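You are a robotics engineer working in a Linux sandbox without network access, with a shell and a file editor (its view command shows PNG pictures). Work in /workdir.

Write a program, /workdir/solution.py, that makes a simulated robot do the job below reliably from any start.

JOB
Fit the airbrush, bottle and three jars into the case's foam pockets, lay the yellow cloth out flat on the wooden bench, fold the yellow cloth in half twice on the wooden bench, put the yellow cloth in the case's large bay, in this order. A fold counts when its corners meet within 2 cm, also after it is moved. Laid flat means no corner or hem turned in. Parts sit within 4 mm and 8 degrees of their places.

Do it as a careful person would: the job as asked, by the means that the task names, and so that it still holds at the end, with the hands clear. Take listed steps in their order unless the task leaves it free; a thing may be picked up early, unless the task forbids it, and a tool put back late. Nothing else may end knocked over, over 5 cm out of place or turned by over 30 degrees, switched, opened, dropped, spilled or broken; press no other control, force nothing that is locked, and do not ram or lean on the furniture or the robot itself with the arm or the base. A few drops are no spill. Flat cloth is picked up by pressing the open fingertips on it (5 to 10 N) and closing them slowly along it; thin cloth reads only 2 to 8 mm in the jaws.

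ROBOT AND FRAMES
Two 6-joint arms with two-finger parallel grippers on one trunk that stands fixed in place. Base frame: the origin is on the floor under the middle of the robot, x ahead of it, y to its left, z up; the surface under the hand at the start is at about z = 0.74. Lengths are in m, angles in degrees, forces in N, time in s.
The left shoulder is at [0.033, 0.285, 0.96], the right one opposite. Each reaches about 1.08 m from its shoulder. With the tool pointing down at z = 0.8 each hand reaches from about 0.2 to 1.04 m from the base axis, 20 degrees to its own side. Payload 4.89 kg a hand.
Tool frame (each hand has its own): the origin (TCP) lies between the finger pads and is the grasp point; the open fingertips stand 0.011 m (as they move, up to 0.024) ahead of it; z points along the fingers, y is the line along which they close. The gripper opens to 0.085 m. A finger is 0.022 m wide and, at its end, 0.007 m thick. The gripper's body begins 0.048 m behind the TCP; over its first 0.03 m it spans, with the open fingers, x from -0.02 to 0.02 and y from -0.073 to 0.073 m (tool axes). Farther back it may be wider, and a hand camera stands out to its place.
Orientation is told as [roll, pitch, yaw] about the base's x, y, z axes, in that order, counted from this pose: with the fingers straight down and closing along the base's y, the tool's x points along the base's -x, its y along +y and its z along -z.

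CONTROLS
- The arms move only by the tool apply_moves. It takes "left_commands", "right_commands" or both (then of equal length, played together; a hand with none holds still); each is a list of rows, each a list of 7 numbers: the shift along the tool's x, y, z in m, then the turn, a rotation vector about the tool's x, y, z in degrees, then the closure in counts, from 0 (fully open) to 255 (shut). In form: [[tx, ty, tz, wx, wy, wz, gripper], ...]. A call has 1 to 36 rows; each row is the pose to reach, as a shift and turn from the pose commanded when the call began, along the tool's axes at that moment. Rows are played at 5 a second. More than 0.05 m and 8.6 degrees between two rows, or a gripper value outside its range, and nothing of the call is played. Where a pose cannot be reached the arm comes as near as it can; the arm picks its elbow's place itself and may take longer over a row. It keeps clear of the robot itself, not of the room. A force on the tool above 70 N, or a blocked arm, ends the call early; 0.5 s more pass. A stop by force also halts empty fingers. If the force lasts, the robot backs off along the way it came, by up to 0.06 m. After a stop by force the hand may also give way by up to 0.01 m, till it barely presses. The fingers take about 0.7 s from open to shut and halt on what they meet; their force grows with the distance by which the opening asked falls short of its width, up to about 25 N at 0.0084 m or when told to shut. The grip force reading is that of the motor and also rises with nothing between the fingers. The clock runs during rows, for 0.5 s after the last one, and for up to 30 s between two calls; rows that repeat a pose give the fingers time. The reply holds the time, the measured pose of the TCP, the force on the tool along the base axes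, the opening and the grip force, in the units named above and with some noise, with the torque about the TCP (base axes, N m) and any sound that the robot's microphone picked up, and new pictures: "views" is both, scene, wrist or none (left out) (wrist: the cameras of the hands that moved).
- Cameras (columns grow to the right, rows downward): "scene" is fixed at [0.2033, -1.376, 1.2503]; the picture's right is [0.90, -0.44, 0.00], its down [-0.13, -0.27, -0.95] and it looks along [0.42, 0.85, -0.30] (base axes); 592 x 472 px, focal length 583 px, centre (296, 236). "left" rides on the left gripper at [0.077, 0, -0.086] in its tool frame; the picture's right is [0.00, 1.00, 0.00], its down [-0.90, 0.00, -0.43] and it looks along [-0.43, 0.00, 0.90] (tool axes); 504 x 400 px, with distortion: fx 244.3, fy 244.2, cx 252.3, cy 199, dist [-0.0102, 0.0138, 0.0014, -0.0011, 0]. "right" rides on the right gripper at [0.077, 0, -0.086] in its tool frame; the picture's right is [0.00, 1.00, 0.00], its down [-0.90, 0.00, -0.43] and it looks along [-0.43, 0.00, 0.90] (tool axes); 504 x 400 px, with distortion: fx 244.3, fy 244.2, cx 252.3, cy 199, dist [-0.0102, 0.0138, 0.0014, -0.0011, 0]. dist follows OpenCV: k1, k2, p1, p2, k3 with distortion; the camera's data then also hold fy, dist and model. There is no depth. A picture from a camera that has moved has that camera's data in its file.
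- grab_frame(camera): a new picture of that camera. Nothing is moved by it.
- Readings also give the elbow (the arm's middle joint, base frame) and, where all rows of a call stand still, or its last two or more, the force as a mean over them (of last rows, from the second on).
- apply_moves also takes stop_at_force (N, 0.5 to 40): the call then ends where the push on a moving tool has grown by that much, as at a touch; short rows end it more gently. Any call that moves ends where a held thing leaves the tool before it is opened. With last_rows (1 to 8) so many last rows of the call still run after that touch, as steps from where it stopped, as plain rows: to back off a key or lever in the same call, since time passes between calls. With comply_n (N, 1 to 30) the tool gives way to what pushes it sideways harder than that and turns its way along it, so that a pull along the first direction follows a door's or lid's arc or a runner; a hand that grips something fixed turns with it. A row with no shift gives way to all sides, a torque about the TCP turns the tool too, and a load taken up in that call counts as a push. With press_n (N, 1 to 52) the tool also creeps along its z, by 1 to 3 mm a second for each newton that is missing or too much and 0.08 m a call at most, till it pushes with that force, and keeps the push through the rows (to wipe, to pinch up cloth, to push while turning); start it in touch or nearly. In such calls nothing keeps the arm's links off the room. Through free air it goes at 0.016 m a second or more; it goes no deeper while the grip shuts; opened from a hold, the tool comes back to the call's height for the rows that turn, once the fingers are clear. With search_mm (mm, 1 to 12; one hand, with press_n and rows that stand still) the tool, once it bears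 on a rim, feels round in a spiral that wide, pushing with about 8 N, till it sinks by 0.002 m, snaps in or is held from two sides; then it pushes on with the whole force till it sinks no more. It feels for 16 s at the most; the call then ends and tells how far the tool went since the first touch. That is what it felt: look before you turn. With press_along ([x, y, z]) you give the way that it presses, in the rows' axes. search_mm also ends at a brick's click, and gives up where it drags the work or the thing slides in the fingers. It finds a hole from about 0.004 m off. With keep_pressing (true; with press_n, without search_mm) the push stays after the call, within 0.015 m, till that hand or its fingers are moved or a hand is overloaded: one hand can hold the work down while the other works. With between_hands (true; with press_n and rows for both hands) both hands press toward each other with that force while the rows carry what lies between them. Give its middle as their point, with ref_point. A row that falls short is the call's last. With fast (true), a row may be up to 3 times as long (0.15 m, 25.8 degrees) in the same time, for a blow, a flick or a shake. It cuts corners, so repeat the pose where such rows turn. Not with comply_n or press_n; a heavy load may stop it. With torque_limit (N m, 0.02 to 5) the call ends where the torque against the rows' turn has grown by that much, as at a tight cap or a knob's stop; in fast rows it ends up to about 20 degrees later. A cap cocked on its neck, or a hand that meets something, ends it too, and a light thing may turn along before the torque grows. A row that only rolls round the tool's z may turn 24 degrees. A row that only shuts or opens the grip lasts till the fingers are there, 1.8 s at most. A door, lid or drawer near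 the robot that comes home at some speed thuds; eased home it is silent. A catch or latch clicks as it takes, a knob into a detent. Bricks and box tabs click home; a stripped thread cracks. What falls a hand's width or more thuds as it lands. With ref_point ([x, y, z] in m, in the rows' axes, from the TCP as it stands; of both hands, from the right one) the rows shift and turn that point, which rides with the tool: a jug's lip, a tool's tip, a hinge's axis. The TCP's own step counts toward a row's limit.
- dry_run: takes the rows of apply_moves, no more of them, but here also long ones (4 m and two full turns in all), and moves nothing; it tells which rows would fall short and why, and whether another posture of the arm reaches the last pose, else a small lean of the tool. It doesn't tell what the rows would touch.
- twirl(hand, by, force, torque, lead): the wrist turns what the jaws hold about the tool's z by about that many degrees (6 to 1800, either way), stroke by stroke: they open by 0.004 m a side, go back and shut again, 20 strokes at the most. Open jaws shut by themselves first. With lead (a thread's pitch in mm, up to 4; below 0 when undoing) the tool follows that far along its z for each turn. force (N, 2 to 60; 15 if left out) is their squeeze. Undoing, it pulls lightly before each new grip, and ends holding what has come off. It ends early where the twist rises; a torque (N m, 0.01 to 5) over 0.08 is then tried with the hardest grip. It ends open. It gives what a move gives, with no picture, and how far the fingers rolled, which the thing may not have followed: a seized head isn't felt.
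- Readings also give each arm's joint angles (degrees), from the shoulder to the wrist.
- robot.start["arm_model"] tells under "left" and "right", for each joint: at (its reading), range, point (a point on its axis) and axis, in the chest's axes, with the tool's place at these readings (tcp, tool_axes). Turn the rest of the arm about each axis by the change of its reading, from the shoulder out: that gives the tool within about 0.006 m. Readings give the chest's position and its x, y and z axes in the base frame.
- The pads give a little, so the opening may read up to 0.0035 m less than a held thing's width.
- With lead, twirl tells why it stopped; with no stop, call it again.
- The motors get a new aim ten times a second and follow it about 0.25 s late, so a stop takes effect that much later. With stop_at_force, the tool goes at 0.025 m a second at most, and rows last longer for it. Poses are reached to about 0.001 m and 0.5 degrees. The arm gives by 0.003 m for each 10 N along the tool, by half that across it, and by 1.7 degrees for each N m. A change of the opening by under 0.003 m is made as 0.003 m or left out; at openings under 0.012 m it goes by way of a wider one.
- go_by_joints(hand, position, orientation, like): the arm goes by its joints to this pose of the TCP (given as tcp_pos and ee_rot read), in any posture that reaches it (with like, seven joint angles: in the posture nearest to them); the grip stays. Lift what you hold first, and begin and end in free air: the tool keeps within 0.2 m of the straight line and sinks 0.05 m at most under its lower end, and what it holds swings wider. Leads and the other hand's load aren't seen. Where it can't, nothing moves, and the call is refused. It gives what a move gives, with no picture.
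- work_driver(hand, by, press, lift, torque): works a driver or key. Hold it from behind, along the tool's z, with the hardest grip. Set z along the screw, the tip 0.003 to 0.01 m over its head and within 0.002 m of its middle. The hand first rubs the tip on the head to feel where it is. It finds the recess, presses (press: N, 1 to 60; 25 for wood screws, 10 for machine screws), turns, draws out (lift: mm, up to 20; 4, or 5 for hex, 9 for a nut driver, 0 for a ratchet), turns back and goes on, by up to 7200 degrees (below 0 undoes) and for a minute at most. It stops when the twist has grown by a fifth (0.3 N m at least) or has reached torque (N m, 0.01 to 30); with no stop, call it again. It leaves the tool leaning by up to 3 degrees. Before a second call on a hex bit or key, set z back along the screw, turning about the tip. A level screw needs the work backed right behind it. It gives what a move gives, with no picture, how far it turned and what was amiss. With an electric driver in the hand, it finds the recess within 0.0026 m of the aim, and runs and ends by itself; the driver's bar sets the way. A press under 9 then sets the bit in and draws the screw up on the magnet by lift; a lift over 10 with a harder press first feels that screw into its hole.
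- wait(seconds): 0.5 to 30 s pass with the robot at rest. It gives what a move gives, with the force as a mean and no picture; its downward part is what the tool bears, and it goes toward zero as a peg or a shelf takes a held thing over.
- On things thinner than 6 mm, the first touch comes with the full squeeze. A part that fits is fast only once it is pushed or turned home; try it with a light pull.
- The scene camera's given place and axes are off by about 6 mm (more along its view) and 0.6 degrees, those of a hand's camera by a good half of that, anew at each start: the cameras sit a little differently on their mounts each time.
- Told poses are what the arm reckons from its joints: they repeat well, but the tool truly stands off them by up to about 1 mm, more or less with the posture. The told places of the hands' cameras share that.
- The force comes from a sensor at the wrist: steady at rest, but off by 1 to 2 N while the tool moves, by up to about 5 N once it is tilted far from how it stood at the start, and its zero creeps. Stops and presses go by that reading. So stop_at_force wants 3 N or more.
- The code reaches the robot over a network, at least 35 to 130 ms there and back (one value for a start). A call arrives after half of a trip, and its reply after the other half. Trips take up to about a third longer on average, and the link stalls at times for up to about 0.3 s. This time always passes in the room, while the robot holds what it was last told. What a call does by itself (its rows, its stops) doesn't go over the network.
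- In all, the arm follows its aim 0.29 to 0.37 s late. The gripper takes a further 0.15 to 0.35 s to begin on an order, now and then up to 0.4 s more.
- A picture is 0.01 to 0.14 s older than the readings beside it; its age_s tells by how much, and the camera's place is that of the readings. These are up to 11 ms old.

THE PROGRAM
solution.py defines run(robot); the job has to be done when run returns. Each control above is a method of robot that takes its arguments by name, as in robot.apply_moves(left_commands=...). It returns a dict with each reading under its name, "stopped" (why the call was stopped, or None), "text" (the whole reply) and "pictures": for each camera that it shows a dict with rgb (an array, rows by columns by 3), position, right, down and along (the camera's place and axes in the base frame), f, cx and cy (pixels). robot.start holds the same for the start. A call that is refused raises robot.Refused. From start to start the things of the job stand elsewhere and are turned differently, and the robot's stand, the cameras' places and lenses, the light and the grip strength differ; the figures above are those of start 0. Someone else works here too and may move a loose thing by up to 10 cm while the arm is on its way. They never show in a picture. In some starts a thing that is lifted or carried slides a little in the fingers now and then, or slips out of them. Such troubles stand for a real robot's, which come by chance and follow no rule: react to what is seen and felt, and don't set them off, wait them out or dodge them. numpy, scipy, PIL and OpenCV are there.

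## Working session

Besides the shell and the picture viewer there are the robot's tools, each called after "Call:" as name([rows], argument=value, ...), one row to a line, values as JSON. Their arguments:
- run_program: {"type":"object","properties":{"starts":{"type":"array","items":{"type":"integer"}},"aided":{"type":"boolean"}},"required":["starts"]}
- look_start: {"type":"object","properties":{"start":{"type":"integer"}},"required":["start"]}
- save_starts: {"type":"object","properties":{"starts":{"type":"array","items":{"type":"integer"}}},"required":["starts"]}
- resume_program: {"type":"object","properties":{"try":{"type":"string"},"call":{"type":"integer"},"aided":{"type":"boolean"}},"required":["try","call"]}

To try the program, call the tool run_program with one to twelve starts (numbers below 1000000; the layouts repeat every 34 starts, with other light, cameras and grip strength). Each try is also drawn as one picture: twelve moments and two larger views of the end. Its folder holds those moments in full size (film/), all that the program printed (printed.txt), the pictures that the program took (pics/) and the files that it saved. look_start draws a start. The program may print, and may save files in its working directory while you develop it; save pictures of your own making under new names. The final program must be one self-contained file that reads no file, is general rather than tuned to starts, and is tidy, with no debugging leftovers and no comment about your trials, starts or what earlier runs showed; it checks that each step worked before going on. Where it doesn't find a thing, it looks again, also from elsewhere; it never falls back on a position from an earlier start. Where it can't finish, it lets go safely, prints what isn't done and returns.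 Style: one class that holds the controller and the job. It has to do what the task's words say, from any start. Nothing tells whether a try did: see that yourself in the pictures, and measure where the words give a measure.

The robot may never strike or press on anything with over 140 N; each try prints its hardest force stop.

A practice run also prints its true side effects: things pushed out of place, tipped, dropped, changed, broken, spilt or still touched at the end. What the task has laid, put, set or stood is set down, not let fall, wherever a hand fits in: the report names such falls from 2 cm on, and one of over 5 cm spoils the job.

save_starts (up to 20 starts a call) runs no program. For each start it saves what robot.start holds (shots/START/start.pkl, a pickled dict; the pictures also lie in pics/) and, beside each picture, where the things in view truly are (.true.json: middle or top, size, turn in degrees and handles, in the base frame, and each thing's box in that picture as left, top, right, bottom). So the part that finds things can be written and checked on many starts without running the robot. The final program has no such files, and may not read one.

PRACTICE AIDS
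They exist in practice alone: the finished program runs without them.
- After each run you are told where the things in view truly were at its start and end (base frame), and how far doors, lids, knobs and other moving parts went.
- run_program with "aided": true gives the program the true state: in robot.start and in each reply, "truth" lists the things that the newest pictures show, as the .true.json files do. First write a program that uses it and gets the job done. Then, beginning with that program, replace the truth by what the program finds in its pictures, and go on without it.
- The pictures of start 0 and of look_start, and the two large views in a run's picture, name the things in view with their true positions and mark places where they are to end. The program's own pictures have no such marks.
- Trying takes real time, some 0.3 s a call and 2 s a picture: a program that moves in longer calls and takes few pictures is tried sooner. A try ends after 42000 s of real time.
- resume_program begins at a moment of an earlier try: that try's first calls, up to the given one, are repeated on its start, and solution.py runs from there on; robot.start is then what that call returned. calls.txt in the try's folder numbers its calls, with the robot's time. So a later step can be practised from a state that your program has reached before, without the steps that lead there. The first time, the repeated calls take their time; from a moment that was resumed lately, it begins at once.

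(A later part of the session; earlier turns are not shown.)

```bash
cd /workdir; cat src/00_head.py src/10_class.py src/20_arm.py src/30_motion.py
```

```text
"""Packs an airbrush kit into its case, then spreads, folds and stows the yellow cloth."""
import itertools
from types import SimpleNamespace as Record

import cv2
import numpy as np
from scipy import ndimage, optimize
from scipy.spatial.transform import Rotation

HANDS = ("left", "right")
OTHER = {"left": "right", "right": "left"}
UP = np.array([0.0, 0.0, 1.0])
TOOL_DOWN = np.diag([-1.0, 1.0, -1.0])
FULL_OPENING = 0.0853
CAMERA_PLACE = np.array([0.077, 0.0, -0.086])
HAND_BALLS = np.array([[0.08, 0, -0.095, 0.032], [0.05, 0, -0.125, 0.03], [0, 0.045, -0.06, 0.028],
                       [0, -0.045, -0.06, 0.028], [0, 0.035, -0.01, 0.022], [0, -0.035, -0.01, 0.022],
                       [0, 0, 0.005, 0.02]])
FINGER_REACH = 0.0238
CLEAR_HEIGHT = 0.15
# Straight pieces of the open gripper's outline as its own camera sees it: one half, tool axes, mm.
GRIPPER_EDGES = np.array([[9.1, -43.1, 9.0, 9.2, -47.8, 9.1], [-10.9, -42.4, -25.7, -10.9, -42.5, 8.4],
                          [-9.1, -42.9, 11.0, 5.4, -42.8, 11.0], [-11.0, -45.4, -27.0, -11.0, -42.3, -27.0],
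                          [17.2, -21.7, -58.7, 17.1, -29.1, -50.1], [11.0, -7.2, -49.7, 10.9, -13.6, -49.6],
                          [10.9, -0.6, -51.6, 10.6, -6.0, -50.0], [7.7, -55.1, -9.7, 7.7, -55.1, -24.6],
                          [8.4, -58.4, -32.6, 7.9, -65.3, -34.6]]).reshape(-1, 2, 3) / 1000

BENCH_SIZE = (0.79, 1.19)
BOARD_SIZE = (0.2, 0.24, 0.008)
MAP_STEP, SHAPE_STEP = 0.004, 0.0015
SURVEY_STOPS, SURVEY_HEIGHT = [(0.4, 0.36, -0.16), (0.56, 0.3, -0.24), (0.72, 0.36, -0.16)], 0.33

# The case in its own axes: the origin under its middle, the large bay toward +y.
CASE_SIZE = (0.2386, 0.3426, 0.0315)
BAY_MIDDLE, BAY_SIZE = np.array([0.0, 0.066, 0.004]), (0.232, 0.204)
FOAM_TOP, POCKET_FLOOR = 0.0245, 0.0135
ROUND_POCKETS = [(0.0838, -0.0677, 0.0199), (0.0239, -0.0657, 0.0164), (-0.0319, -0.0657, 0.0164), (-0.0877, -0.0657, 0.0164)]
AIRBRUSH_POCKET = np.array([
    (-81.7, -138), (-81.7, -121.2), (-52.7, -121.2), (-52.7, -95.8), (-33.1, -95.8), (-33.1, -121.2), (-18.6, -121.2),
    (-18.6, -111.4), (-7, -111.4), (-7, -121.2), (3.1, -121.2), (3.1, -103.7), (30.8, -103.7), (30.8, -121.2),
    (71.8, -121.2), (71.8, -138), (30.8, -138), (30.8, -155.5), (3.1, -155.5), (3.1, -138), (-3, -138), (-3, -163.5),
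    (-22.9, -163.5), (-22.9, -138)]) / 1000

CASE_SHARE = 0.32
PACK_STEPS = 26

CLOTH_SIDE = 0.33
HANG_HEIGHT = 0.52
HOLDS_CLOTH = 0.0007
CLOTH_STEPS = 40
PINCH = 0.05
HEM_IN, SIDE_IN, FOLD_IN = 0.014, 0.016, 0.022
MOST_PUSH = 0.038


class Trouble(Exception):
    """A step that can't be done."""


def unit(v):
    v = np.asarray(v, float)
    return v / max(np.linalg.norm(v), 1e-12)


def norm(v):
    return float(np.linalg.norm(v))


def wrap(degrees):
    return (degrees + 180.0) % 360.0 - 180.0


def turn(axis, degrees):
    return Rotation.from_rotvec(unit(axis) * degrees, degrees=True).as_matrix()


def tool(roll=0.0, pitch=0.0, yaw=0.0):
    """Tool axes (as columns) for an orientation as the robot tells it."""
    return Rotation.from_euler("xyz", [roll, pitch, yaw], degrees=True).as_matrix() @ TOOL_DOWN


def heading(v):
    return float(np.degrees(np.arctan2(v[1], v[0])))


def toward(degrees):
    return np.array([np.cos(np.radians(degrees)), np.sin(np.radians(degrees)), 0.0])


def at_height(p, z):
    return np.array([p[0], p[1], z], float)


def finger_reach(opening):
    """How far the fingertips stand ahead of the TCP."""
    return float(np.interp(opening, [0, 0.02, 0.04, 0.055, 0.07, FULL_OPENING], [FINGER_REACH, 0.0237, 0.0225, 0.0202, 0.0165, 0.011]))


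def angle_about(axis, a, b):
    """Angle from a to b round the axis."""
    a, b = a - axis * (a @ axis), b - axis * (b @ axis)
    return float(np.degrees(np.arctan2(axis @ np.cross(a, b), a @ b)))


def gap_between(balls, others):
    return float(np.min(np.linalg.norm(balls[:, None, :3] - others[None, :, :3], axis=2) - balls[:, 3:] - others[:, 3]))


def box_at(middle, yaw, size, top, rounding=0.0):
    return Record(middle=at_height(middle, 0), yaw=yaw, half=np.array(size[:2]) / 2 - rounding, top=top, rounding=rounding)


def outside(box, points):
    """Level distance of points from an upright box, below zero inside it."""
    local = np.abs((np.asarray(points)[..., :2] - box.middle[:2]) @ turn(UP, box.yaw)[:2, :2]) - box.half
    return np.linalg.norm(np.maximum(local, 0), axis=-1) + np.minimum(local.max(axis=-1), 0) - box.rounding


def placed(frame, pose):
    """A pose that is given in a frame's axes, in the axes that the frame is given in."""
    return frame[0] + frame[1] @ pose[0], frame[1] @ pose[1]


def relative(frame, pose):
    return frame[1].T @ (pose[0] - frame[0]), frame[1].T @ pose[1]


def backed(pose, distance):
    """A tool pose, drawn back along the fingers."""
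    return pose[0] - distance * pose[1][:, 2], pose[1]


def lifted(pose, height):
    return pose[0] + height * UP, pose[1]


def degrees_between(a, b):
    return float(np.degrees(np.arccos(np.clip(unit(a) @ unit(b), -1, 1))))


class Job:
    """The robot's controller and the job that it does."""

    def __init__(self, robot):
        self.robot = robot
        self.reading = dict(robot.start)
        self.closure = {hand: 0 for hand in HANDS}
        self.mount = {camera: np.zeros(6) for camera in HANDS + ("scene",)}
        self.wood = {}
        self.top = 0.74
        self.bench = Record(near=-9.0, far=9.0, right=-9.0, left=9.0)
        self.boxes = {}
        self.heap = None
        self.case = None
        self.parts = []
        self.packed = set()
        self.homes = {}
        self.cloth_at = None
        self.bitten = []
        self.holding = None
        self.arms = {}
        for hand in HANDS:
            self.measure_arm(hand)

    # ------------------------------------------------------------------ arm geometry

    def measure_arm(self, hand):
        model = self.robot.start["arm_model"][hand]
        chest = np.array(self.robot.start["chest position"])
        real = [0, 1, 3, 4, 5, 6]
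        point = np.array(model["point"])[real] + chest
        axis = np.array(model["axis"])[real]
        tcp, axes = np.array(model["tcp"]) + chest, np.array(model["tool_axes"]).T
        across = unit(axis[1] * [1, 1, 0])
        ahead = np.cross(across, UP)
        in_plane = lambda v: np.hypot(v @ ahead, v[2])
        arm = Record(base=point[0], side=float((point[4] - point[0]) @ across),
                     upper=in_plane(point[2] - point[1]), fore=in_plane(point[3] - point[2]),
                     wrist=abs((point[5] - point[4]) @ axis[4]), hand=float((tcp - point[4]) @ axes[:, 2]),
                     limits=np.array(model["range"])[real], zero=np.zeros(6),
                     sign=np.sign([axis[0][2], 1, 1, axis[3] @ across, axis[4] @ ahead, axis[5] @ axes[:, 2]]))
        self.arms[hand] = arm
        arm.zero = np.array(model["at"])[real] - self.posture(hand, tcp, axes, wrapped=False).joints

    def posture(self, hand, p, R, wrapped=True):
        """Elbow-up joint angles and link ends for a tool pose; None where it is out of reach."""
        arm = self.arms[hand]
        z = R[:, 2]
        centre = p - arm.hand * z
        span = norm((centre - arm.base)[:2])
        if span < abs(arm.side) + 0.08:
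            return None
        swing = heading(centre - arm.base) - np.degrees(np.arcsin(arm.side / span))
        ahead, across = toward(swing), toward(swing + 90)
        link = unit(np.cross(z, across))
        wrist = centre - arm.wrist * link - arm.side * across
        out, rise = (wrist - arm.base) @ ahead, wrist[2] - arm.base[2]
        cos_bend = (out ** 2 + rise ** 2 - arm.upper ** 2 - arm.fore ** 2) / (2 * arm.upper * arm.fore)
        if abs(cos_bend) > 1:
            return None
        bend = np.arccos(cos_bend)
        lift = np.arctan2(rise, out) + np.arctan2(arm.fore * np.sin(bend), arm.upper + arm.fore * cos_bend)
        elbow = arm.base + arm.upper * (np.cos(lift) * ahead + np.sin(lift) * UP)
        dip = angle_about(across, ahead, link) + np.degrees(lift - bend)
        joints = arm.zero + arm.sign * [swing, -np.degrees(lift), np.degrees(bend), dip,
                                        angle_about(link, np.cross(across, link), z),
                                        angle_about(z, link, -R[:, 0])]
        if wrapped:
            middle = arm.limits.mean(axis=1)
            joints = middle + wrap(joints - middle)
        return Record(joints=joints, elbow=elbow, wrist=wrist, knuckle=centre - arm.wrist * link, centre=centre,
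                      across=across, link=link)

    def outline(self, hand, p, R, margin=4.0):
        """The arm at a pose as balls (x, y, z, radius), from the shoulder out; None where the pose is awkward."""
        arm, q = self.arms[hand], self.posture(hand, p, R)
        if q is None or np.any(q.joints < arm.limits[:, 0] + margin) or np.any(q.joints > arm.limits[:, 1] - margin):
            return None
        if q.joints[2] < 2 + 3 * margin or abs(q.joints[4] - 90) > 72:
            return None
        side, z = arm.side * q.across, R[:, 2]
        links = [(arm.base + side, q.elbow + side, 0.06, 5), (q.elbow, q.wrist, 0.055, 7),
                 (q.wrist, q.knuckle, 0.05, 3), (q.knuckle - 0.015 * q.link, q.centre, 0.048, 3),
                 (q.centre - 0.015 * z, p - 0.09 * z, 0.047, 5)]
        balls = [np.c_[np.linspace(a, b, count), np.full(count, radius)] for a, b, radius, count in links]
        return np.vstack(balls + [np.c_[p + HAND_BALLS[:, :3] @ R.T, HAND_BALLS[:, 3]]])

    def room(self, hand, p, R, margin=4.0):
        """Clearance of the arm from the bench, what stands on it, the walls and the robot; -1 if out of reach."""
        balls = self.outline(hand, p, R, margin)
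        if balls is None:
            return -1.0
        x, y, z, radius = balls[8:-3].T
        gaps = [z - self.top, np.maximum(x - 0.17, z - 0.9), self.bench.left - y, self.bench.far - x]
        gaps += [np.hypot(np.maximum(outside(box, balls[8:-3]), 0), np.maximum(z - box.top, 0)) for box in self.boxes.values()]
        upper_arm, wrist = balls[:4], balls[15:]
        return float(min(np.min(np.array(gaps) - radius), gap_between(upper_arm, wrist)))

    def apart(self, poses):
        """Clearance between the two arms; a hand that isn't named stays where it is."""
        balls = [self.outline(hand, *poses.get(hand, self.pose(hand)), margin=-2.0) for hand in HANDS]
        return -1.0 if balls[0] is None or balls[1] is None else gap_between(*balls)

    def within_arms(self, poses):
        """The poses, shifted toward the robot or away from it by as little as it takes to give the arms room."""
        tries = ({hand: (p + [shift, 0, 0], R) for hand, (p, R) in poses.items()} for shift in sorted(np.arange(-0.2, 0.1, 0.02), key=abs))
        return next((moved for moved in tries if min(self.room(hand, *moved[hand]) for hand in moved) > 0.005), poses)

    def leeway(self, rows):
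        """The least clearance of any kind along planned rows; -1 where a wrist would have to unwind."""
        total = len(next(iter(rows.values())))
        least, rolls = 1.0, None
        for k in sorted({*range(0, total, 1 + total // 12), total - 1}):
            poses = {hand: rows[hand][k] for hand in rows}
            least = min(least, self.apart(poses), *(self.room(hand, *poses[hand], margin=2.0) for hand in poses))
            if least <= -1:
                break
            before, rolls = rolls, np.array([self.posture(hand, *poses[hand]).joints[5] for hand in poses])
            if before is not None and np.abs(rolls - before).max() > 180:
                return -1.0
        return least

    # ------------------------------------------------------------------ motion

    def pose(self, hand):
        return np.array(self.reading[hand + "_tcp_pos"], float), tool(*self.reading[hand + "_ee_rot"])

    def opening(self, hand):
        return float(self.reading[hand + "_gripper_width"])

    def force(self, hand):
        return np.array(self.reading[hand + "_ft_force"], float)

    def between(self, hand, start, end):
        """The straight way from one pose to another, rolling the wrist the way that its range allows."""
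        (p0, R0), (p1, R1) = start, end
        local = R0.T @ R1
        axis = np.cross(UP, local[:, 2])
        swing = unit(axis) * np.degrees(np.arctan2(norm(axis), local[2, 2]))
        twist = heading((Rotation.from_rotvec(-swing, degrees=True).as_matrix() @ local)[:, 0])
        place = lambda t, roll: (p0 + t * (p1 - p0),
                                 R0 @ Rotation.from_rotvec(t * swing, degrees=True).as_matrix() @ turn(UP, t * roll))
        postures = [self.posture(hand, *place(t, twist)) for t in np.linspace(0, 1, 9)]
        rolls = np.array([q.joints[5] for q in postures if q is not None])
        if len(rolls) > 1:
            extra = (rolls[-1] - rolls[0]) - wrap(np.diff(rolls)).sum()
            twist += 360.0 * round(extra / 360.0) * self.arms[hand].sign[5]
        return (lambda t: place(t, twist)), norm(p1 - p0), norm(swing), abs(twist)

    def plan(self, targets, speed, turn_speed=38.0):
        """Poses, row by row, that take the hands through their waypoints together, easing in and out."""
        legs = {}
        for hand, points in targets.items():
            points = [self.pose(hand)] + list(points)
            legs[hand] = [self.between(hand, a, b) for a, b in zip(points, points[1:])]
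        count = max(len(leg) for leg in legs.values())
        lasts = [max(max(leg[k][1] / speed, np.hypot(leg[k][2], leg[k][3]) / turn_speed, 1e-4)
                     for leg in legs.values() if k < len(leg)) for k in range(count)]
        ends = np.concatenate([[0], np.cumsum(lasts)])
        steps = int(np.ceil(ends[-1] * 5))
        pace = np.array([0.5] + [1.0] * (steps - 1) + [0.5, 0.15]) if steps > 1 else np.array([0.8, 0.2])
        rows = {hand: [] for hand in targets}
        for moment in np.cumsum(pace) / pace.sum() * ends[-1]:
            k = int(min(np.searchsorted(ends, moment, side="right") - 1, count - 1))
            for hand, leg in legs.items():
                rows[hand].append(leg[k][0](min((moment - ends[k]) / lasts[k], 1.0)) if k < len(leg) else leg[-1][0](1.0))
        return rows

    def play(self, poses, closures=None, **options):
        """Plays rows of absolute poses; True where all of them were played."""
        total = len(next(iter(poses.values())))
        calls = int(np.ceil(total / 36))
        origin = {hand: self.pose(hand) for hand in poses}
        for chunk in np.array_split(np.arange(total), calls):
            commands = {}
            for hand, rows in poses.items():
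                p0, R0 = origin[hand]
                grips = (closures or {}).get(hand) or [self.closure[hand]] * total
                commands[hand + "_commands"] = [
                    [*map(float, R0.T @ (rows[k][0] - p0)),
                     *map(float, Rotation.from_matrix(R0.T @ rows[k][1]).as_rotvec(degrees=True)), int(grips[k])]
                    for k in chunk]
                origin[hand] = rows[chunk[-1]]
                self.closure[hand] = int(grips[chunk[-1]])
            reply = self.robot.apply_moves(**commands, **options)
            self.reading.update(reply)
            if reply["stopped"] or "out of reach" in reply["text"]:
                return False
        return True

    def move(self, targets, speed=0.22, opening=None, turn_speed=38.0, **options):
        """Takes each hand in targets through its list of poses; the jaws go to the opening on the way."""
        if opening is not None:
            for hand in targets:
                self.closure[hand] = self.counts(opening)
        return self.play(self.plan(targets, speed, turn_speed), **options)

    def hurry(self, targets, **options):
        """A brisk move, for empty hands in free air."""
        return self.move(targets, speed=0.38, turn_speed=70.0, fast=True, **options)

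    def travel(self, goals, brisk=False, **options):
        """Takes the hands to their goals by the first of a few ways that keeps clear of everything."""
        raised = lambda pose, z: (at_height(pose[0], max(pose[0][2], self.top + z)), pose[1])
        ways = [[{hand: [goal] for hand, goal in goals.items()}]]
        for z in (0.18, 0.3):
            ways.append([{hand: [raised(self.pose(hand), z), raised(goal, z), goal] for hand, goal in goals.items()}])
        ways.append([{hand: [raised(self.pose(hand), 0.18), self.park(hand), raised(goal, 0.18), goal]
                      for hand, goal in goals.items()}])
        best = None
        for way in ways:
            least = self.leeway(self.plan(way[0], 0.22))
            if best is None or least > best[0] + 0.003:
                best = (least, way[0])
            if least > 0.012:
                break
        return self.hurry(best[1], **options) if brisk else self.move(best[1], **options)

    def park(self, hand):
        x, y, yaw = {"left": (0.42, 0.42, -45), "right": (0.4, -0.56, 20)}[hand]
        return np.array([x, y, self.top + 0.28]), tool(yaw=yaw)

    @staticmethod
    def side(hand):
        return 1 if hand == "left" else -1

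    def idle(self):
        return [hand for hand in HANDS if hand != self.holding]

    def others_parked(self, poses):
        """The poses, and the parking place for an idle hand that has none."""
        return {**{hand: self.park(hand) for hand in self.idle()}, **poses}

    def come(self, poses, opening):
        """Brings empty hands to their poses from above."""
        self.rise(self.idle())
        self.closure.update({hand: self.counts(opening) for hand in poses})
        over = {hand: (at_height(p, max(p[2], self.top + CLEAR_HEIGHT)), R) for hand, (p, R) in poses.items()}
        self.travel(self.others_parked(over), brisk=True)
        if any(over[hand][0][2] > poses[hand][0][2] + 0.001 for hand in poses):
            self.move({hand: [pose] for hand, pose in poses.items()}, speed=0.09)

    def rise(self, hands):
        """Takes hands straight up, till they are clear of all that is on the bench."""
        low = [hand for hand in hands if self.pose(hand)[0][2] < self.top + CLEAR_HEIGHT - 0.005]
        if low:
            self.move({hand: [(at_height(self.pose(hand)[0], self.top + CLEAR_HEIGHT), self.pose(hand)[1])] for hand in low}, speed=0.15)

    def go(self, hand, p=None, R=None, **options):
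        here, axes = self.pose(hand)
        return self.move({hand: [(here if p is None else np.asarray(p, float), axes if R is None else R)]}, **options)

    def shift(self, hands, by, **options):
        return self.move({hand: [(self.pose(hand)[0] + by, self.pose(hand)[1])] for hand in hands}, **options)

    @staticmethod
    def counts(opening):
        return int(round(np.clip(255 * (1 - opening / FULL_OPENING), 0, 255)))

    def jaws(self, hands, opening, rows=1, **options):
        """Takes the jaws to an opening, over so many rows."""
        closures = {hand: [round(c) for c in np.linspace(self.closure[hand], self.counts(opening), rows + 1)[1:]]
                    for hand in hands}
        return self.play({hand: [self.pose(hand)] * rows for hand in hands}, closures, **options)

    def put_down(self):
        """Sets down whatever the hands hold, where they are, and takes them clear."""
        hands = [hand for hand in HANDS if self.closure[hand] == 255 and self.opening(hand) > HOLDS_CLOTH]
        down_to = lambda z: {hand: [(at_height(self.pose(hand)[0], min(self.pose(hand)[0][2], self.top + z)), self.pose(hand)[1])] for hand in hands}
        if hands:
            self.move(down_to(0.17), speed=0.12)
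            self.move(down_to(FINGER_REACH + 0.004), speed=0.025, stop_at_force=5)
            self.jaws(hands, max(map(self.opening, hands)) + 0.025, rows=3)
        self.holding = None
        self.rise(HANDS)

    def rest(self, seconds=0.5):
        self.reading.update(self.robot.wait(seconds=seconds))
```

```bash
cd /workdir; cat src/70_air.py src/75_lay.py
```

```text
    # ------------------------------------------------------------------ the cloth in the air

    def side_poses(self, hand, point, pitches):
        """Headings and axes in which a hand may come at a hanging point, the easiest first."""
        ahead = heading(point - self.arms[hand].base)
        for swing, pitch in itertools.product((0, 15, -15, 30, -30, 45, 60), pitches):
            course = ahead - self.side(hand) * swing
            yield toward(course), tool(0, pitch, course)

    def station(self, holder):
        """A place high over free bench to hang the cloth, and a pose from which the other hand sees it there."""
        hand = OTHER[holder]
        grid = self.bench_grid(0.02)
        grid = grid[self.within_reach(holder, grid, 0.36, 0.69) & self.within_reach(hand, grid, 0.55, 0.9)]
        merit = np.minimum(self.free(grid, 0.02), 0.14) + np.minimum(self.free(grid, 0.05, edge=False), 0.17) - 0.15 * np.abs(grid[:, 1] + 0.1 * self.side(hand))
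        for spot in grid[np.argsort(-merit)]:
            place = spot + HANG_HEIGHT * UP
            if self.room(holder, place, tool(yaw=-90 * self.side(holder)), margin=3.0) < 0:
                continue
            for course, R in self.side_poses(hand, place, (-62, -52)):
                p = spot + 0.22 * UP - 0.29 * course - R @ CAMERA_PLACE
                if self.room(hand, p, R) > 0.02:
                    return place, (p, R)
        raise Trouble("there is no room to hang the cloth up")

    def keep_hold(self, hands):
        if not all(self.opening(hand) > HOLDS_CLOTH for hand in hands):
            raise Trouble("the cloth has slipped out of the jaws")

    def find_tip(self, holder):
        """Hangs the cloth up and spins it before the other hand's camera; gives its lowest corner in the holder's axes."""
        hand = OTHER[holder]
        place, viewpoint = self.station(holder)
        spins = [tool(yaw=heading(place - self.arms[holder].base) - self.side(holder) * spin) for spin in (145, 100, 55, 10)]
        p, R = self.pose(hand)
        self.closure[hand] = 0
        self.move({holder: [self.pose(holder), (place, spins[0])], hand: [(p + [0, 0.05 * self.side(hand), 0], R), viewpoint]}, turn_speed=42)
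        self.cloth_at = at_height(place, self.top)
        self.rest(1.0)
        views = []
        for R in spins:
            self.go(holder, place, R, turn_speed=42)
            self.keep_hold([holder])
            views.append(in_tool_axes(self.look(hand), self.pose(holder)))
        tip = hanging_tip(views, 0.022)
        if tip is None or not 0.12 < tip.length < 0.5:
            raise Trouble("the hanging cloth isn't to be seen")
        return tip

    def take_tip(self, holder, tip):
        """The free hand comes at the hanging corner edge-on and takes it by its faces; False where it misses."""
        hand, p = OTHER[holder], self.pose(holder)[0]
        best = None
        for order, (course, axes) in enumerate(self.side_poses(hand, p, (-70, -60))):
            for way, height in itertools.product((tip.along, -tip.along), (0.14, 0.11, 0.17, 0.22)):
                yaw = heading(course) - heading(TOOL_DOWN @ way)
                place, spun = at_height(p, self.top + height + tip.grip[2]), tool(yaw=yaw)
                target = place + spun @ tip.grip
                before = target - 0.085 * course
                gap = min(self.room(holder, place, spun, margin=2.0), self.room(hand, target, axes), self.room(hand, before, axes))
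                merit = min(gap, 0.02) - 2e-4 * order - 5e-5 * abs(wrap(yaw + 90 * self.side(holder))) - 0.1 * max(way @ tip.grip, 0)
                if best is None or merit > best[0]:
                    best = (merit, place, spun, target, before, axes)
        _, place, spun, target, before, axes = best
        self.move({holder: [(place, spun)], hand: [backed((before, axes), 0.02)]}, turn_speed=40)
        self.rest(1.0)
        self.move({hand: [(before, axes), (target, axes)]}, speed=0.12)
        self.jaws([hand], 0.0, rows=2)
        if self.opening(hand) > HOLDS_CLOTH:
            return True
        self.jaws([hand], FULL_OPENING)
        self.go(hand, before)
        return False

    def level_hands(self, low, goals):
        """Swings the hand that holds the lower end up round the other one, till both are at their goals."""
        high = OTHER[low]
        start = {hand: self.pose(hand) for hand in HANDS}
        first, last = start[low][0] - start[high][0], goals[low][0] - goals[high][0]
        ways = {hand: self.between(hand, start[hand], goals[hand])[0] for hand in HANDS}
        targets = {hand: [] for hand in HANDS}
        for t in (0.25, 0.5, 0.75, 1.0):
            p, R = ways[high](t)
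            line = unit(unit(first) * np.cos(t * np.pi / 2) + unit(last) * np.sin(t * np.pi / 2))
            targets[high].append((p, R))
            targets[low].append((p + line * (norm(first) + t * (norm(last) - norm(first)) - 0.02 * np.sin(t * np.pi)),
                                 ways[low](t)[1]))
        return self.move(targets, speed=0.2, turn_speed=42)

    def abreast(self, middle, span):
        """Both hands side by side and pointing down, their cameras outward."""
        return {hand: (middle + [0, self.side(hand) * span / 2, 0], tool(yaw=-90 * self.side(hand))) for hand in HANDS}

    def span(self):
        return norm(self.pose("left")[0] - self.pose("right")[0])

    def stretch(self):
        """Draws the cloth taut between the hands, gently."""
        for rows in (9, 8, 8, 8):
            self.keep_hold(HANDS)
            (p, R), span = self.pose("left"), self.span()
            self.play({"left": [(p, R)] * rows}, press_n=3, press_along=[float(v) for v in R.T @ unit(p - self.pose("right")[0])])
            if self.span() < span + 0.012:
                break
        self.keep_hold(HANDS)

    def find_diagonal(self, holder):
        """Passes the hanging cloth from hand to hand, by its lowest corner, till the hands hold two opposite corners."""
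        by_corner = False
        for _ in range(7):
            tip = self.find_tip(holder)
            if self.take_tip(holder, tip):
                self.level_hands(OTHER[holder], self.abreast(self.cloth_at + 0.38 * UP, max(self.span() - 0.025, 0.17)))
                if by_corner and tip.length > 0.38 and min(map(self.opening, HANDS)) > HOLDS_CLOTH:
                    return self.stretch()
                if self.opening(OTHER[holder]) > HOLDS_CLOTH:
                    self.jaws([holder], FULL_OPENING, rows=2)
                    holder, by_corner = OTHER[holder], True
        raise Trouble("the cloth's corners weren't found")

    # ------------------------------------------------------------------ pinching and laying

    def footing(self, place, R, opening):
        """The pose in which fingers that come down at a place meet something, and how far a fingertip is off the ground then."""
        points = at_height(place, 0) + finger_points(opening) @ R.T
        boxes = [box for name, box in self.boxes.items() if name not in ("case", "shirt")] + case_boxes(self.case)
        z = max(self.top - points[:, 2].min(), *((box.top - points[:, 2])[outside(box, points) < 0.003].max(initial=0) for box in boxes))
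        fingertips = place + np.outer([1, -1], R[:, 1]) * (opening + 0.007) / 2
        return (at_height(place, z), R), z - finger_reach(opening) - self.ground(fingertips).min()

    def grip_choices(self, places, opening, level=True):
        """Poses for hands that close along given directions at given places, the roomiest first."""
        found = []
        for flips in itertools.product((-90, 90), repeat=len(places)):
            stands = {hand: self.footing(p, tool(yaw=heading(closing) + flip), opening) for (hand, (p, closing)), flip in zip(places.items(), flips)}
            grips = {hand: pose for hand, (pose, _) in stands.items()}
            between = self.apart(self.others_parked(grips))
            if min(between, *(self.room(hand, *lifted(grips[hand], z), margin=2.0) for hand in grips for z in (0, 0.13))) > 0.004:
                if not level or all(off < 0.001 for _, off in stands.values()):
                    roll = sum(max(abs(self.posture(hand, *grips[hand]).joints[5]) - 100, 0) for hand in grips)
                    found.append((min(between, 0.1) - 0.001 * roll, grips))
        return [grips for _, grips in sorted(found, key=lambda entry: -entry[0])]

    def press(self, hands, force):
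        self.play({hand: [self.pose(hand)] * 6 for hand in hands}, press_n=force)

    def pinch(self, grips, opening, force=8, drift=0.0):
        """Pinches the lying cloth and lifts it a little; False where a hand has got none."""
        self.come({hand: lifted(pose, 0.03) for hand, pose in grips.items()}, opening)
        self.move({hand: [lifted(pose, 0.005)] for hand, pose in grips.items()}, speed=0.025, stop_at_force=6)
        self.press(grips, force)
        share = list(np.linspace(0, 1, 9)) + [1.0] * 2
        self.play({hand: [(self.pose(hand)[0] + t * drift, self.pose(hand)[1]) for t in share] for hand in grips},
                  {hand: [self.counts((1 - t) * opening) for t in share] for hand in grips}, press_n=force)
        self.shift(list(grips), 0.025 * UP, speed=0.06)
        return all(HOLDS_CLOTH < self.opening(hand) < 0.014 for hand in grips)

    def unpinch(self, hands, out, opening, pull):
        """Sets pinched pleats down and draws them flat, opening the jaws toward out with the fingertips on the cloth."""
        lows = {hand: self.pose(hand)[0] - 0.012 * out for hand in hands}
        self.move({hand: [(at_height(p, self.ground(p, 0.012) + FINGER_REACH + 0.002 + self.opening(hand)), self.pose(hand)[1])]
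                   for hand, p in lows.items()}, speed=0.04)
        share = [0.0] * 3 + list(np.linspace(0, 1, 8)[1:]) + [1.0]
        self.play({hand: [(self.pose(hand)[0] + t * (opening / 2 + pull) * out, self.pose(hand)[1]) for t in share] for hand in hands},
                  {hand: [self.counts(t * opening) for t in share] for hand in hands}, press_n=5)
        self.rise(hands)

    def release(self, hands, out):
        """Lets the laid cloth go, the hands moving toward out so that the fingers behind don't rub over it."""
        share = np.linspace(0, 1, 5)[[1, 2, 3, 4, 4]]
        self.play({hand: [(self.pose(hand)[0] + t * 0.022 * out, self.pose(hand)[1]) for t in share] for hand in hands},
                  {hand: [self.counts(min(1.5 * t, 1) * 0.044) for t in share] for hand in hands})
        self.rise(hands)

    @staticmethod
    def in_frame(poses, facing):
        """Poses as seen from their middle, looking in a direction."""
        frame, middle = turn(UP, facing), np.mean([p for p, _ in poses.values()], axis=0)
        return {hand: (frame.T @ (p - middle) * [1, 1, 0], frame.T @ R) for hand, (p, R) in poses.items()}

    def drag_way(self, lay):
        """Waypoints that lay down cloth hanging so deep under the fingers, trailing as they move out to their end."""
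        frame, depth, touch = turn(UP, lay.out), lay.depth, lay.depth + FINGER_REACH
        steps = [(-depth - lay.slide, touch + 0.03, lay.lean), (-depth - lay.slide + 0.005, touch + 0.012, lay.lean),
                 (-depth, touch - 0.02, lay.lean), (-0.02, lay.height + 0.008, 0), (0.0, lay.height, 0)]
        return {hand: [(at_height(lay.end + frame @ (p + [x, 0, 0]), self.ground(lay.end + frame @ p, 0.015) + z),
                        frame @ turn([0, 1, 0], lean) @ R) for x, z, lean in steps] for hand, (p, R) in lay.hold.items()}

    def plan_lay(self, holds, outline, depth, final=True, slide=0.07, height=0.045, course=0):
        """Finds where to lay the cloth; or None.

        Each way to hold it gives the hands' poses and the heading in which it may be dragged from them. The outline is
        seen from the hands' middle, looking that way. Unless the lay is final, the cloth may lie on the board."""
        grid, found = self.bench_grid(0.0125), []
        off_all, off_tall, off_tall_on_way = self.free_map(), self.free_map(0.02), self.free_map(0.02, edge=False)
        for (grips, facing), out in itertools.product(holds, range(-180, 180, 10)):
            hold, frame, ends = self.in_frame(grips, facing), turn(UP, out), grid
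            if abs(wrap(out - facing)) > 125 or (len(hold) == 2 and unit(frame @ hold["left"][0])[1] < -0.01):
                continue
            for hand, (p, _) in hold.items():
                ends = ends[self.within_reach(hand, ends + frame @ (p + [0.045, 0, 0]), 0.31, 0.9)
                            & self.within_reach(hand, ends + frame @ (p - [depth + slide, 0, 0]), 0.3, 0.92)]
            lying = ends[:, None] + outline @ frame.T
            clear = off_all(lying).min(axis=1)
            gap = np.minimum(clear if final else off_tall(lying).min(axis=1), off_tall_on_way(lying - slide * toward(out)).min(axis=1) + 0.02)
            merit = (np.minimum(gap, 0.04) + 0.1 * np.minimum(clear, 0.08) - (0.008 + course / 3000) * abs(np.sin(np.radians(out - course))) - 4e-5 * abs(wrap(out - facing))
                     - 0.03 * np.linalg.norm(lying.mean(axis=1)[:, :2] - [0.62, 0], axis=1))
            found += [(merit[k] - 1e-4 * lean, Record(grips=grips, hold=hold, end=ends[k], out=out, swing=wrap(out - facing), gap=gap[k], depth=depth,
                                                      slide=slide, height=height, lean=lean))
                      for k in np.argsort(-merit)[:15:3] for lean in (0, 22)]
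        return next((lay for _, lay in sorted(found, key=lambda entry: -entry[0])[:120] if self.can_lay(lay)), None)

    def can_lay(self, lay):
        return self.leeway({hand: [lifted(lay.grips[hand], 0.03), *points, lifted((points[-1][0] + 0.045 * toward(lay.out), points[-1][1]), 0.12)]
                            for hand, points in self.drag_way(lay).items()}) > 0.006

    def carry_to(self, goals):
        """Carries the cloth to where the hands are at their goals, turning two hands as one."""
        if len(goals) == 1:
            return self.move({hand: [goal] for hand, goal in goals.items()}, speed=0.13, turn_speed=30)
        start = {hand: self.pose(hand) for hand in HANDS}
        middles = [(poses["left"][0] + poses["right"][0]) / 2 for poses in (start, goals)]
        lines = [poses["left"][0] - poses["right"][0] for poses in (start, goals)]
        swing = wrap(heading(lines[1]) - heading(lines[0]))
        ways = {hand: Rotation.from_matrix(start[hand][1].T @ turn(UP, -swing) @ goals[hand][1]).as_rotvec() for hand in HANDS}
        targets = {hand: [] for hand in HANDS}
        for t in np.linspace(0, 1, 2 + int(abs(swing) / 15))[1:]:
            line = toward(heading(lines[0]) + t * swing) * (norm(lines[0]) + t * (norm(lines[1]) - norm(lines[0])))
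            for hand in HANDS:
                targets[hand].append((middles[0] + t * (middles[1] - middles[0]) + self.side(hand) * line / 2,
                                      turn(UP, t * swing) @ start[hand][1] @ Rotation.from_rotvec(t * ways[hand]).as_matrix()))
        return self.move(targets, speed=0.16, turn_speed=34)

    def drag(self, lay):
        """Lays the hanging cloth down."""
        points = self.drag_way(lay)
        self.carry_to({hand: way[0] for hand, way in points.items()})
        self.cloth_at = lay.end - lay.depth / 2 * toward(lay.out)
        self.keep_hold(points)
        self.move({hand: way[1:-1] for hand, way in points.items()}, speed=0.12)
        self.move({hand: way[-1:] for hand, way in points.items()}, speed=0.06)
        self.keep_hold(points)
```

```bash
cd /workdir; cat src/80_cloth.py src/09_shape.py
```

```text
    # ------------------------------------------------------------------ laying the cloth out flat

    def bite(self, shape):
        """Takes the cloth by a lobe of it and lifts it; gives the hand."""
        inner = shape.inner[::37]
        depth = np.linalg.norm(inner[:, None] - shape.rim[::5], axis=2).min(axis=1)
        merit = np.linalg.norm(inner - shape.middle, axis=1) - 3 * np.maximum(0.028 - depth, 0) + np.minimum(self.free(inner, 0.02), 0.06)
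        for point in self.bitten[-3:]:
            merit -= 0.08 * (np.linalg.norm(inner - point, axis=1) < 0.035)
        for level, p in itertools.product((True, False), inner[np.argsort(-merit)[:40:2]]):
            for hand in sorted(HANDS, key=lambda hand: abs(norm(p - self.arms[hand].base) - 0.6)):
                for grips in self.grip_choices({hand: (p, np.cross(UP, unit(p - shape.middle)))}, 0.06, level):
                    self.bitten.append(p)
                    if not self.pinch(grips, 0.06, 7):
                        raise Trouble("the jaws missed the cloth")
                    self.move({hand: [self.within_arms({hand: lifted(grips[hand], 0.26)})[hand]]})
                    return hand
        raise Trouble("the cloth is out of reach")

    def open_out(self, shape):
        """Lays the crumpled cloth down as a triangle, keeps one end in hand, and spreads it by that end and a free corner."""
        self.find_diagonal(self.bite(shape))
        grips = {hand: self.pose(hand) for hand in HANDS}
        outline = rim_of([(0.02, 0.235), (0.02, -0.235), (-0.25, -0.05), (-0.25, 0.05)])
        lay = self.plan_lay([(grips, 0), (grips, 180)], outline, 0.22, final=False, height=0.032)
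        if lay is None:
            raise Trouble("there is no room to lay the cloth down")
        self.drag(lay)
        apex = lay.end - 0.22 * toward(lay.out)
        hand = min(HANDS, key=lambda hand: abs(norm((apex - self.arms[hand].base)[:2]) - 0.6))
        self.holding = OTHER[hand]
        self.release([hand], toward(lay.out))
        held = Record(p=at_height(self.pose(self.holding)[0], 0))
        for _ in range(3):
            self.cloth_at = (2 * apex + self.pose(hand)[0]) / 3
            shape = self.see_cloth(0.33, looks=1)
            corners = [tip for tip in tips(shape) if 0.21 < norm(tip.p - held.p) < 0.355 and tip.angle > 55]
            if not any(self.spread({hand: tip, self.holding: held}, shape, 0.29) for tip in sorted(corners, key=roughness)):
                break
            if not self.holding:
                return
        raise Trouble("no free corner of the cloth was to be had")

    def lay_again(self, shape, iron):
        """Spreads the nearly open cloth anew; False where no two corners are fit for that.

        The roughest corner is left to trail and straighten out, or else it is held and ironed flat."""
        corners = [tip for tip in tips(shape) if 65 < tip.angle < 118]
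        pairs = [(a, b) for a, b in itertools.permutations(corners, 2)
                 if 0.25 < norm(a.p - b.p) < 0.36 and (a.p - b.p)[1] > -0.1 and 55 < degrees_between(a.out, b.out) < 125]
        worst = lambda pair: max(map(roughness, pair))
        order = lambda pair: (-worst(pair) if iron and worst(pair) < 0.022 else worst(pair)) - 0.006 * unit(pair[0].p - pair[1].p)[1]
        return any(self.spread(dict(zip(HANDS, pair)), shape, 0.27) for pair in sorted(pairs, key=order))

    def spread(self, corners, shape, depth):
        """Lifts the cloth by two neighbouring corners and lays it out trailing; False where the hands have no room for that."""
        line = unit(corners["left"].p - corners["right"].p)
        inward = np.cross(UP, line) * np.sign(np.cross(UP, line) @ (shape.middle - corners["left"].p))
        places = {}
        for hand in self.idle():
            along, across = sorted((turn(UP, way) @ -corners[hand].out for way in (45, -45)), key=lambda side: side @ inward)
            places[hand] = corners[hand].p + SIDE_IN * along + (HEM_IN + PINCH / 2) * across, across
        choices = [{**{hand: self.pose(hand) for hand in HANDS}, **grips} for grips in self.grip_choices(places, PINCH)[:2]]
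        holds = [({hand: squared(pose, line) for hand, pose in grips.items()}, heading(-inward)) for grips in choices]
        lay = self.plan_lay(holds, oblong(depth, CLOTH_SIDE, CLOTH_SIDE), depth)
        if lay is None or lay.gap < -0.025:
            return False
        grips = choices[[hold is lay.grips for hold, _ in holds].index(True)]
        if not self.pinch({hand: grips[hand] for hand in places}, PINCH):
            self.unpinch(list(places), -inward, PINCH, -0.013)
            return True
        self.holding = None
        start = {hand: way[0] for hand, way in self.drag_way(lay).items()}
        onward = ((start["left"][0] + start["right"][0] - grips["left"][0] - grips["right"][0]) / 2 + 0.14 * inward) / 2
        steps = [self.within_arms({hand: (at_height(p + shift, self.top + z), R) for hand, (p, R) in lay.grips.items()})
                 for shift, z in ((0.08 * inward, 0.17), (onward, depth + 0.03))]
        self.move({hand: [step[hand] for step in steps] for hand in HANDS}, speed=0.17)
        self.carry_to(start)
        self.stretch()
        lay.hold = {hand: (unit(p) * (self.span() - 0.002) / 2, R) for hand, (p, R) in lay.hold.items()}
        self.drag(lay)
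        self.unpinch(HANDS, toward(lay.out), PINCH, 0.022)
        return True

    # ------------------------------------------------------------------ folding and stowing

    def fold_holds(self, shape, spines, both):
        """Ways to pinch the cloth on the line of its next fold, each with a heading in which to lay it."""
        box, holds = bounds(shape), []
        for k in [int(box.size.argmax())] if spines else (0, 1):
            across, line = box.axes[:, k], box.axes[:, 1 - k]
            ends = [halfway(shape, box.middle + side * (box.size[1 - k] / 2 - FOLD_IN) * line, across) for side in (1, -1)]
            if both:
                pairs = [{hand: (p, across) for hand, p in zip(HANDS, pair)} for pair in (ends, ends[::-1]) if unit(pair[0] - pair[1])[1] > -0.3]
            else:
                pairs = [{hand: ((ends[0] + ends[1]) / 2, across)} for hand in HANDS]
            holds += [(grips, heading(way * across)) for places in pairs for grips in self.grip_choices(places, PINCH)[:1] for way in (1, -1)]
        return holds

    def fold(self, shape, spines):
        """Lifts the cloth by its middle line and lays it down doubled; gives the sides on which its folds then lie."""
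        depth = (CLOTH_SIDE - PINCH) / 2
        outline = oblong(depth, CLOTH_SIDE / 2, CLOTH_SIDE / (1 + len(spines)))
        lays = (self.plan_lay(self.fold_holds(shape, spines, both), outline, depth, slide=0.06, height=0.031 + 0.003 * len(spines),
                              course=0 if spines else 90)
                for both in self.fold_hands(spines))
        lay = next(filter(None, lays), None)
        if lay is None:
            raise Trouble("the hands have no room to fold the cloth")
        if not self.pinch(lay.grips, PINCH, 8 + 2 * len(spines)):
            self.unpinch(list(lay.grips), np.zeros(3), PINCH, 0.0)
            return spines
        self.move({hand: [(at_height(p, self.top + depth + FINGER_REACH + 0.03), R)] for hand, (p, R) in lay.grips.items()}, speed=0.12)
        self.drag(lay)
        self.release(list(lay.grips), toward(lay.out))
        return [turn(UP, lay.swing) @ spine for spine in spines] + [toward(lay.out)]

    def fold_hands(self, spines):
        return (True, False)[:1 + len(spines)]

    def stow_pinch(self, box, k, way):
        return box.middle + (box.size[k] / 2 - 0.012 - PINCH / 2) * way, PINCH, 0.0, box.size[k] - 0.012 - PINCH

    def stow(self, shape, spines):
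        """Takes the folded cloth beside its last fold and lays it into the bay; gives the sides on which its folds then lie."""
        box = bounds(shape)
        k = int(np.argmax(np.abs(spines[-1] @ box.axes)))
        way = box.axes[:, k] * np.sign(spines[-1] @ box.axes[:, k])
        place, opening, drift, depth = self.stow_pinch(box, k, way)
        bay = self.case[0] + self.case[1] @ BAY_MIDDLE
        lays = [Record(grips=grips, hold=self.in_frame(grips, heading(way)), out=out, swing=wrap(out - heading(way)), depth=depth, slide=0.035,
                       end=bay + (depth - CLOTH_SIDE / 4 + 0.004) * toward(out), height=0.04, lean=0)
                for hand in HANDS[::-1] for grips in self.grip_choices({hand: (place, way)}, opening)
                for out in heading(self.case[1][:, 0]) + np.array([0, 180, 90, 270])]
        crosswise = lambda lay: abs(toward(lay.out) @ self.case[1][:, 1]) > 0.5
        lay = next(filter(self.can_lay, sorted(lays, key=lambda lay: abs(lay.swing) + 200 * crosswise(lay))), None)
        if lay is None:
            raise Trouble("the hands have no room to carry the cloth to the bay")
        (hand, (p, R)), = lay.grips.items()
        if not self.pinch(lay.grips, opening, 10, drift):
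            self.unpinch([hand], way, opening, -0.013)
            return spines
        start = self.drag_way(lay)[hand][0]
        line = np.linspace(p, start[0], 20)
        height = max(box.top for box in self.boxes.values() if outside(box, line).min() < 0.11) + depth + FINGER_REACH + 0.02
        self.move({hand: [(at_height(p - 0.5 * depth * way, height), R)]}, speed=0.1)
        self.carry_to({hand: (at_height(start[0], height), start[1])})
        self.drag(lay)
        self.stow_release(hand, toward(lay.out), opening)
        return [turn(UP, lay.swing) @ spine for spine in spines]

    def stow_release(self, hand, out, opening):
        self.unpinch([hand], out, opening, 0.0)

    def in_bay(self, shape):
        return bool(np.all(np.abs(((shape.rim - self.case[0]) @ self.case[1] - BAY_MIDDLE)[:, :2]) < np.array(BAY_SIZE) / 2 + 0.008))

    def put_cloth_away(self):
        """Takes the cloth on, step by step, from whatever state it is seen in."""
        spines, lays = [], 0
        for _ in range(CLOTH_STEPS):
            try:
                if self.cloth_at is None:
                    self.survey()
                    if self.cloth_at is None:
                        break
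                shape = self.see_cloth()
                if not neat(shape, len(spines), lays):
                    spines = []
                    lays += 1
                    if shape.area < 0.72 * CLOTH_SIDE ** 2 or not self.lay_again(shape, iron=lays % 2 == 1):
                        self.open_out(shape)
                elif len(spines) == 2:
                    if self.in_bay(shape):
                        return
                    spines = self.stow(shape, spines)
                elif self.free(shape.rim).min() > -0.008 or spines or not self.lay_again(shape, iron=False):
                    spines = self.fold(shape, spines)
            except Trouble as trouble:
                print("trying again:", trouble)
                self.put_down()
        raise Trouble("the cloth isn't folded in the bay")

    def run(self):
        steps = [("finding the way round", self.calibrate), ("fitting the parts into their pockets", self.pack),
                 ("making room on the bench", self.make_room), ("laying out, folding and stowing the cloth", self.put_cloth_away)]
        try:
            while steps:
                steps[0][1]()
                steps.pop(0)
        except (Trouble, self.robot.Refused) as trouble:
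            print(f"stopped, since {trouble}; not done:", ", ".join(name for name, _ in steps))
        self.put_down()
        self.travel(self.others_parked({}), brisk=True)

def yellowness(view):
    """How much of each pixel the yellow cloth fills, from 0 to 1."""
    mask, pale = yellow(view) & view.seen, 1 - np.exp(view.blue)
    if mask.sum() < 100:
        return np.zeros(mask.shape)
    return np.maximum(np.clip(pale / np.median(pale[mask]), 0, 1) * grown(mask, 2), ~grown(~mask, 2))


def cloth_shape(views, z, around, reach=0.33):
    """The cloth's outline on a level, near a place; None where the views don't show it.

    The rim's points are in order; those that border on what is hidden aren't sure."""
    grid = np.stack(np.mgrid[-reach:reach:SHAPE_STEP, -reach:reach:SHAPE_STEP, 0:1], axis=-1)[:, :, 0] + at_height(around, 0)
    level = from_above(views, yellowness, z, grid)
    found = patches(np.nan_to_num(level) > 0.5, 0.001 / SHAPE_STEP ** 2)
    if not found:
        return None
    mask = ndimage.binary_fill_holes(found[0])
    column, row = max(cv2.findContours(mask.astype(np.uint8), cv2.RETR_EXTERNAL, cv2.CHAIN_APPROX_NONE)[0], key=len)[:, 0].T
    hidden = grown(np.pad(np.isnan(level), 1, constant_values=True), 3)[1:-1, 1:-1]
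    rim = ndimage.gaussian_filter1d(grid[row, column], 0.8, axis=0, mode="wrap")
    return Record(rim=rim, sure=~hidden[row, column], inner=grid[mask], middle=grid[mask].mean(axis=0), area=mask.sum() * SHAPE_STEP ** 2)


def tips(shape):
    """The outline's pointed places: each with its direction, its angle, and how straight its two sides are."""
    rim, count = shape.rim, len(shape.rim)
    near, far = (int(length / SHAPE_STEP / 1.1) for length in (0.008, 0.04))
    before, after = np.roll(rim, far, axis=0) - rim, np.roll(rim, -far, axis=0) - rim
    bulge = np.cross(before, after)[:, 2] * np.sign(np.cross(rim - shape.middle, before)[:, 2].sum())
    angle = np.degrees(np.arctan2(bulge, (before * after).sum(axis=1))) % 360
    found = []
    for k in np.flatnonzero((angle < 135) & (angle == ndimage.minimum_filter1d(angle, 2 * far + 1, mode="wrap")) & shape.sure):
        sides = [rim[(k + way * np.arange(near, far + near)) % count] for way in (-1, 1)]
        ways = [unit(side[-4:].mean(axis=0) - side[:4].mean(axis=0)) for side in sides]
        crooked = max(np.abs(np.cross(side - side.mean(axis=0), way)[:, 2]).max() for side, way in zip(sides, ways))
        crossing = meet([side.mean(axis=0) for side in sides], ways)[0]
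        blunt = float(np.linalg.norm(rim - crossing, axis=1).min())
        found.append(Record(p=crossing if blunt < 0.008 else rim[k], out=-unit(ways[0] + ways[1]), angle=degrees_between(*ways),
                            flaw=blunt + 2 * crooked))
    return found


def bounds(shape):
    """The rectangle that the outline follows best: its middle, axes and size, and how far the outline strays from it."""
    points = shape.rim[shape.sure]
    middle, size, yaw = cv2.minAreaRect((1000 * shape.rim[:, :2]).astype(np.float32))
    box = lambda x: box_at(x[:2], x[2], x[3:], 0)
    x = optimize.least_squares(lambda x: outside(box(x), points), [*np.divide(middle, 1000), yaw, *np.divide(size, 1000)],
                               loss="soft_l1", f_scale=0.001, x_scale=[1, 1, 300, 1, 1]).x
    axes, strays = turn(UP, x[2]), outside(box(x), points)
    corners = at_height(x, 0) + np.array([(1, 1, 0), (-1, 1, 0), (-1, -1, 0), (1, -1, 0)]) * [x[3], x[4], 0] / 2 @ axes.T
    return Record(middle=at_height(x, 0), axes=axes, size=x[3:] + SHAPE_STEP, corners=corners, excess=float(strays.max()), lack=float(-strays.min()),
                  blunt=np.linalg.norm(points - corners[:, None], axis=2).min(axis=1))


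def hanging_tip(views, rise):
    """The lowest corner of hanging cloth, from views all round in axes whose z points down; None where they don't show it.

    Gives its length, the place to take it so far above its tip, and the level direction in which it lies there."""
    masks = [(patches(yellow(view) & view.seen, 1500) or [None])[0] for view in views]
    if any(mask is None for mask in masks):
        return None
    sights = [rays(view, np.argwhere(mask)[:, ::-1]) for view, mask in zip(views, masks)]
    origins = np.array([view.origin for view in views])
    lowest = np.array([unit(d[d[:, 2] > d[:, 2].max() - 0.005].mean(axis=0)) for d in sights])
    misses = lambda p: np.linalg.norm(np.cross(p - origins, lowest), axis=1)
    groups = [list(group) for size in (2, 3, 4) for group in itertools.combinations(range(len(views)), size)]
    tip = min((meet(origins[group], lowest[group])[0] for group in groups), key=lambda p: np.minimum(misses(p), 0.009).sum() + 0.1 * misses(p).sum())
    across, middles, widths = [], [], []
    for origin, d in zip(origins, sights):
        ahead = unit((tip - origin) * [1, 1, 0])
        points = origin + d * ((tip - origin) @ ahead / (d @ ahead))[:, None] - tip
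        across.append(np.cross(UP, ahead))
        band = np.append(points[(np.abs(points[:, 2] + rise) < 0.002) & (np.abs(points @ across[-1]) < 0.06)] @ across[-1], 0)
        middles.append((band.max() + band.min()) / 2)
        widths.append(np.ptp(band))
    x, y, _ = np.transpose(across)
    _, even, odd = np.linalg.lstsq(np.c_[np.ones(len(x)), x * x - y * y, 2 * x * y], np.square(widths), rcond=None)[0]
    return Record(length=tip[2], grip=tip + np.linalg.lstsq(across, middles, rcond=None)[0] - rise * UP,
                  along=toward(heading([even, odd]) / 2), miss=float(np.sort(misses(tip))[-2]))


def roughness(tip):
    return tip.flaw + 2e-4 * abs(tip.angle - 90)


def halfway(shape, point, way):
    """The point midway between the two hems that a line through a point crosses."""
    near = shape.rim[np.abs((shape.rim - point) @ np.cross(UP, way)) < 0.012]
    offsets = (near - point) @ way
    return point + way * (np.median(offsets[offsets > 0]) + np.median(offsets[offsets < 0])) / 2


def neat(shape, folds, lays):
    """Whether the outline is that of the cloth lying flat, or folded so many times; less strictly after many lays."""
    box, slack = bounds(shape), 1 + 0.15 * max(lays - 4, 0)
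    wanted = CLOTH_SIDE * np.array([(1, 1), (0.5, 1), (0.5, 0.5)][folds])
    off = np.sort(box.size) - wanted
    if folds:
        return bool(off.max() < 0.016 * slack and off.min() > -0.03 * slack and max(box.excess, box.lack) < 0.018 * slack)
    return bool(off.max() < 0.015 and off.min() > -0.01 * slack and max(box.excess, box.lack) < 0.008 * slack and box.blunt.max() < 0.011 * slack)


def rim_of(corners):
    """Points round a level polygon."""
    corners = np.c_[corners, np.zeros(len(corners))]
    return np.vstack([corners, along_lines(np.stack([corners, np.roll(corners, -1, axis=0)], axis=1), 0.03)[0]])


def oblong(behind, length, width):
    return rim_of([(-behind, width / 2), (-behind, -width / 2), (length - behind, -width / 2), (length - behind, width / 2)])


def squared(pose, line):
    """A pose turned about the vertical, the shorter way, till its jaws close square to a line."""
    return pose[0], turn(UP, wrap(2 * (heading(line) - heading(pose[1][:, 0]))) / 2) @ pose[1]
```

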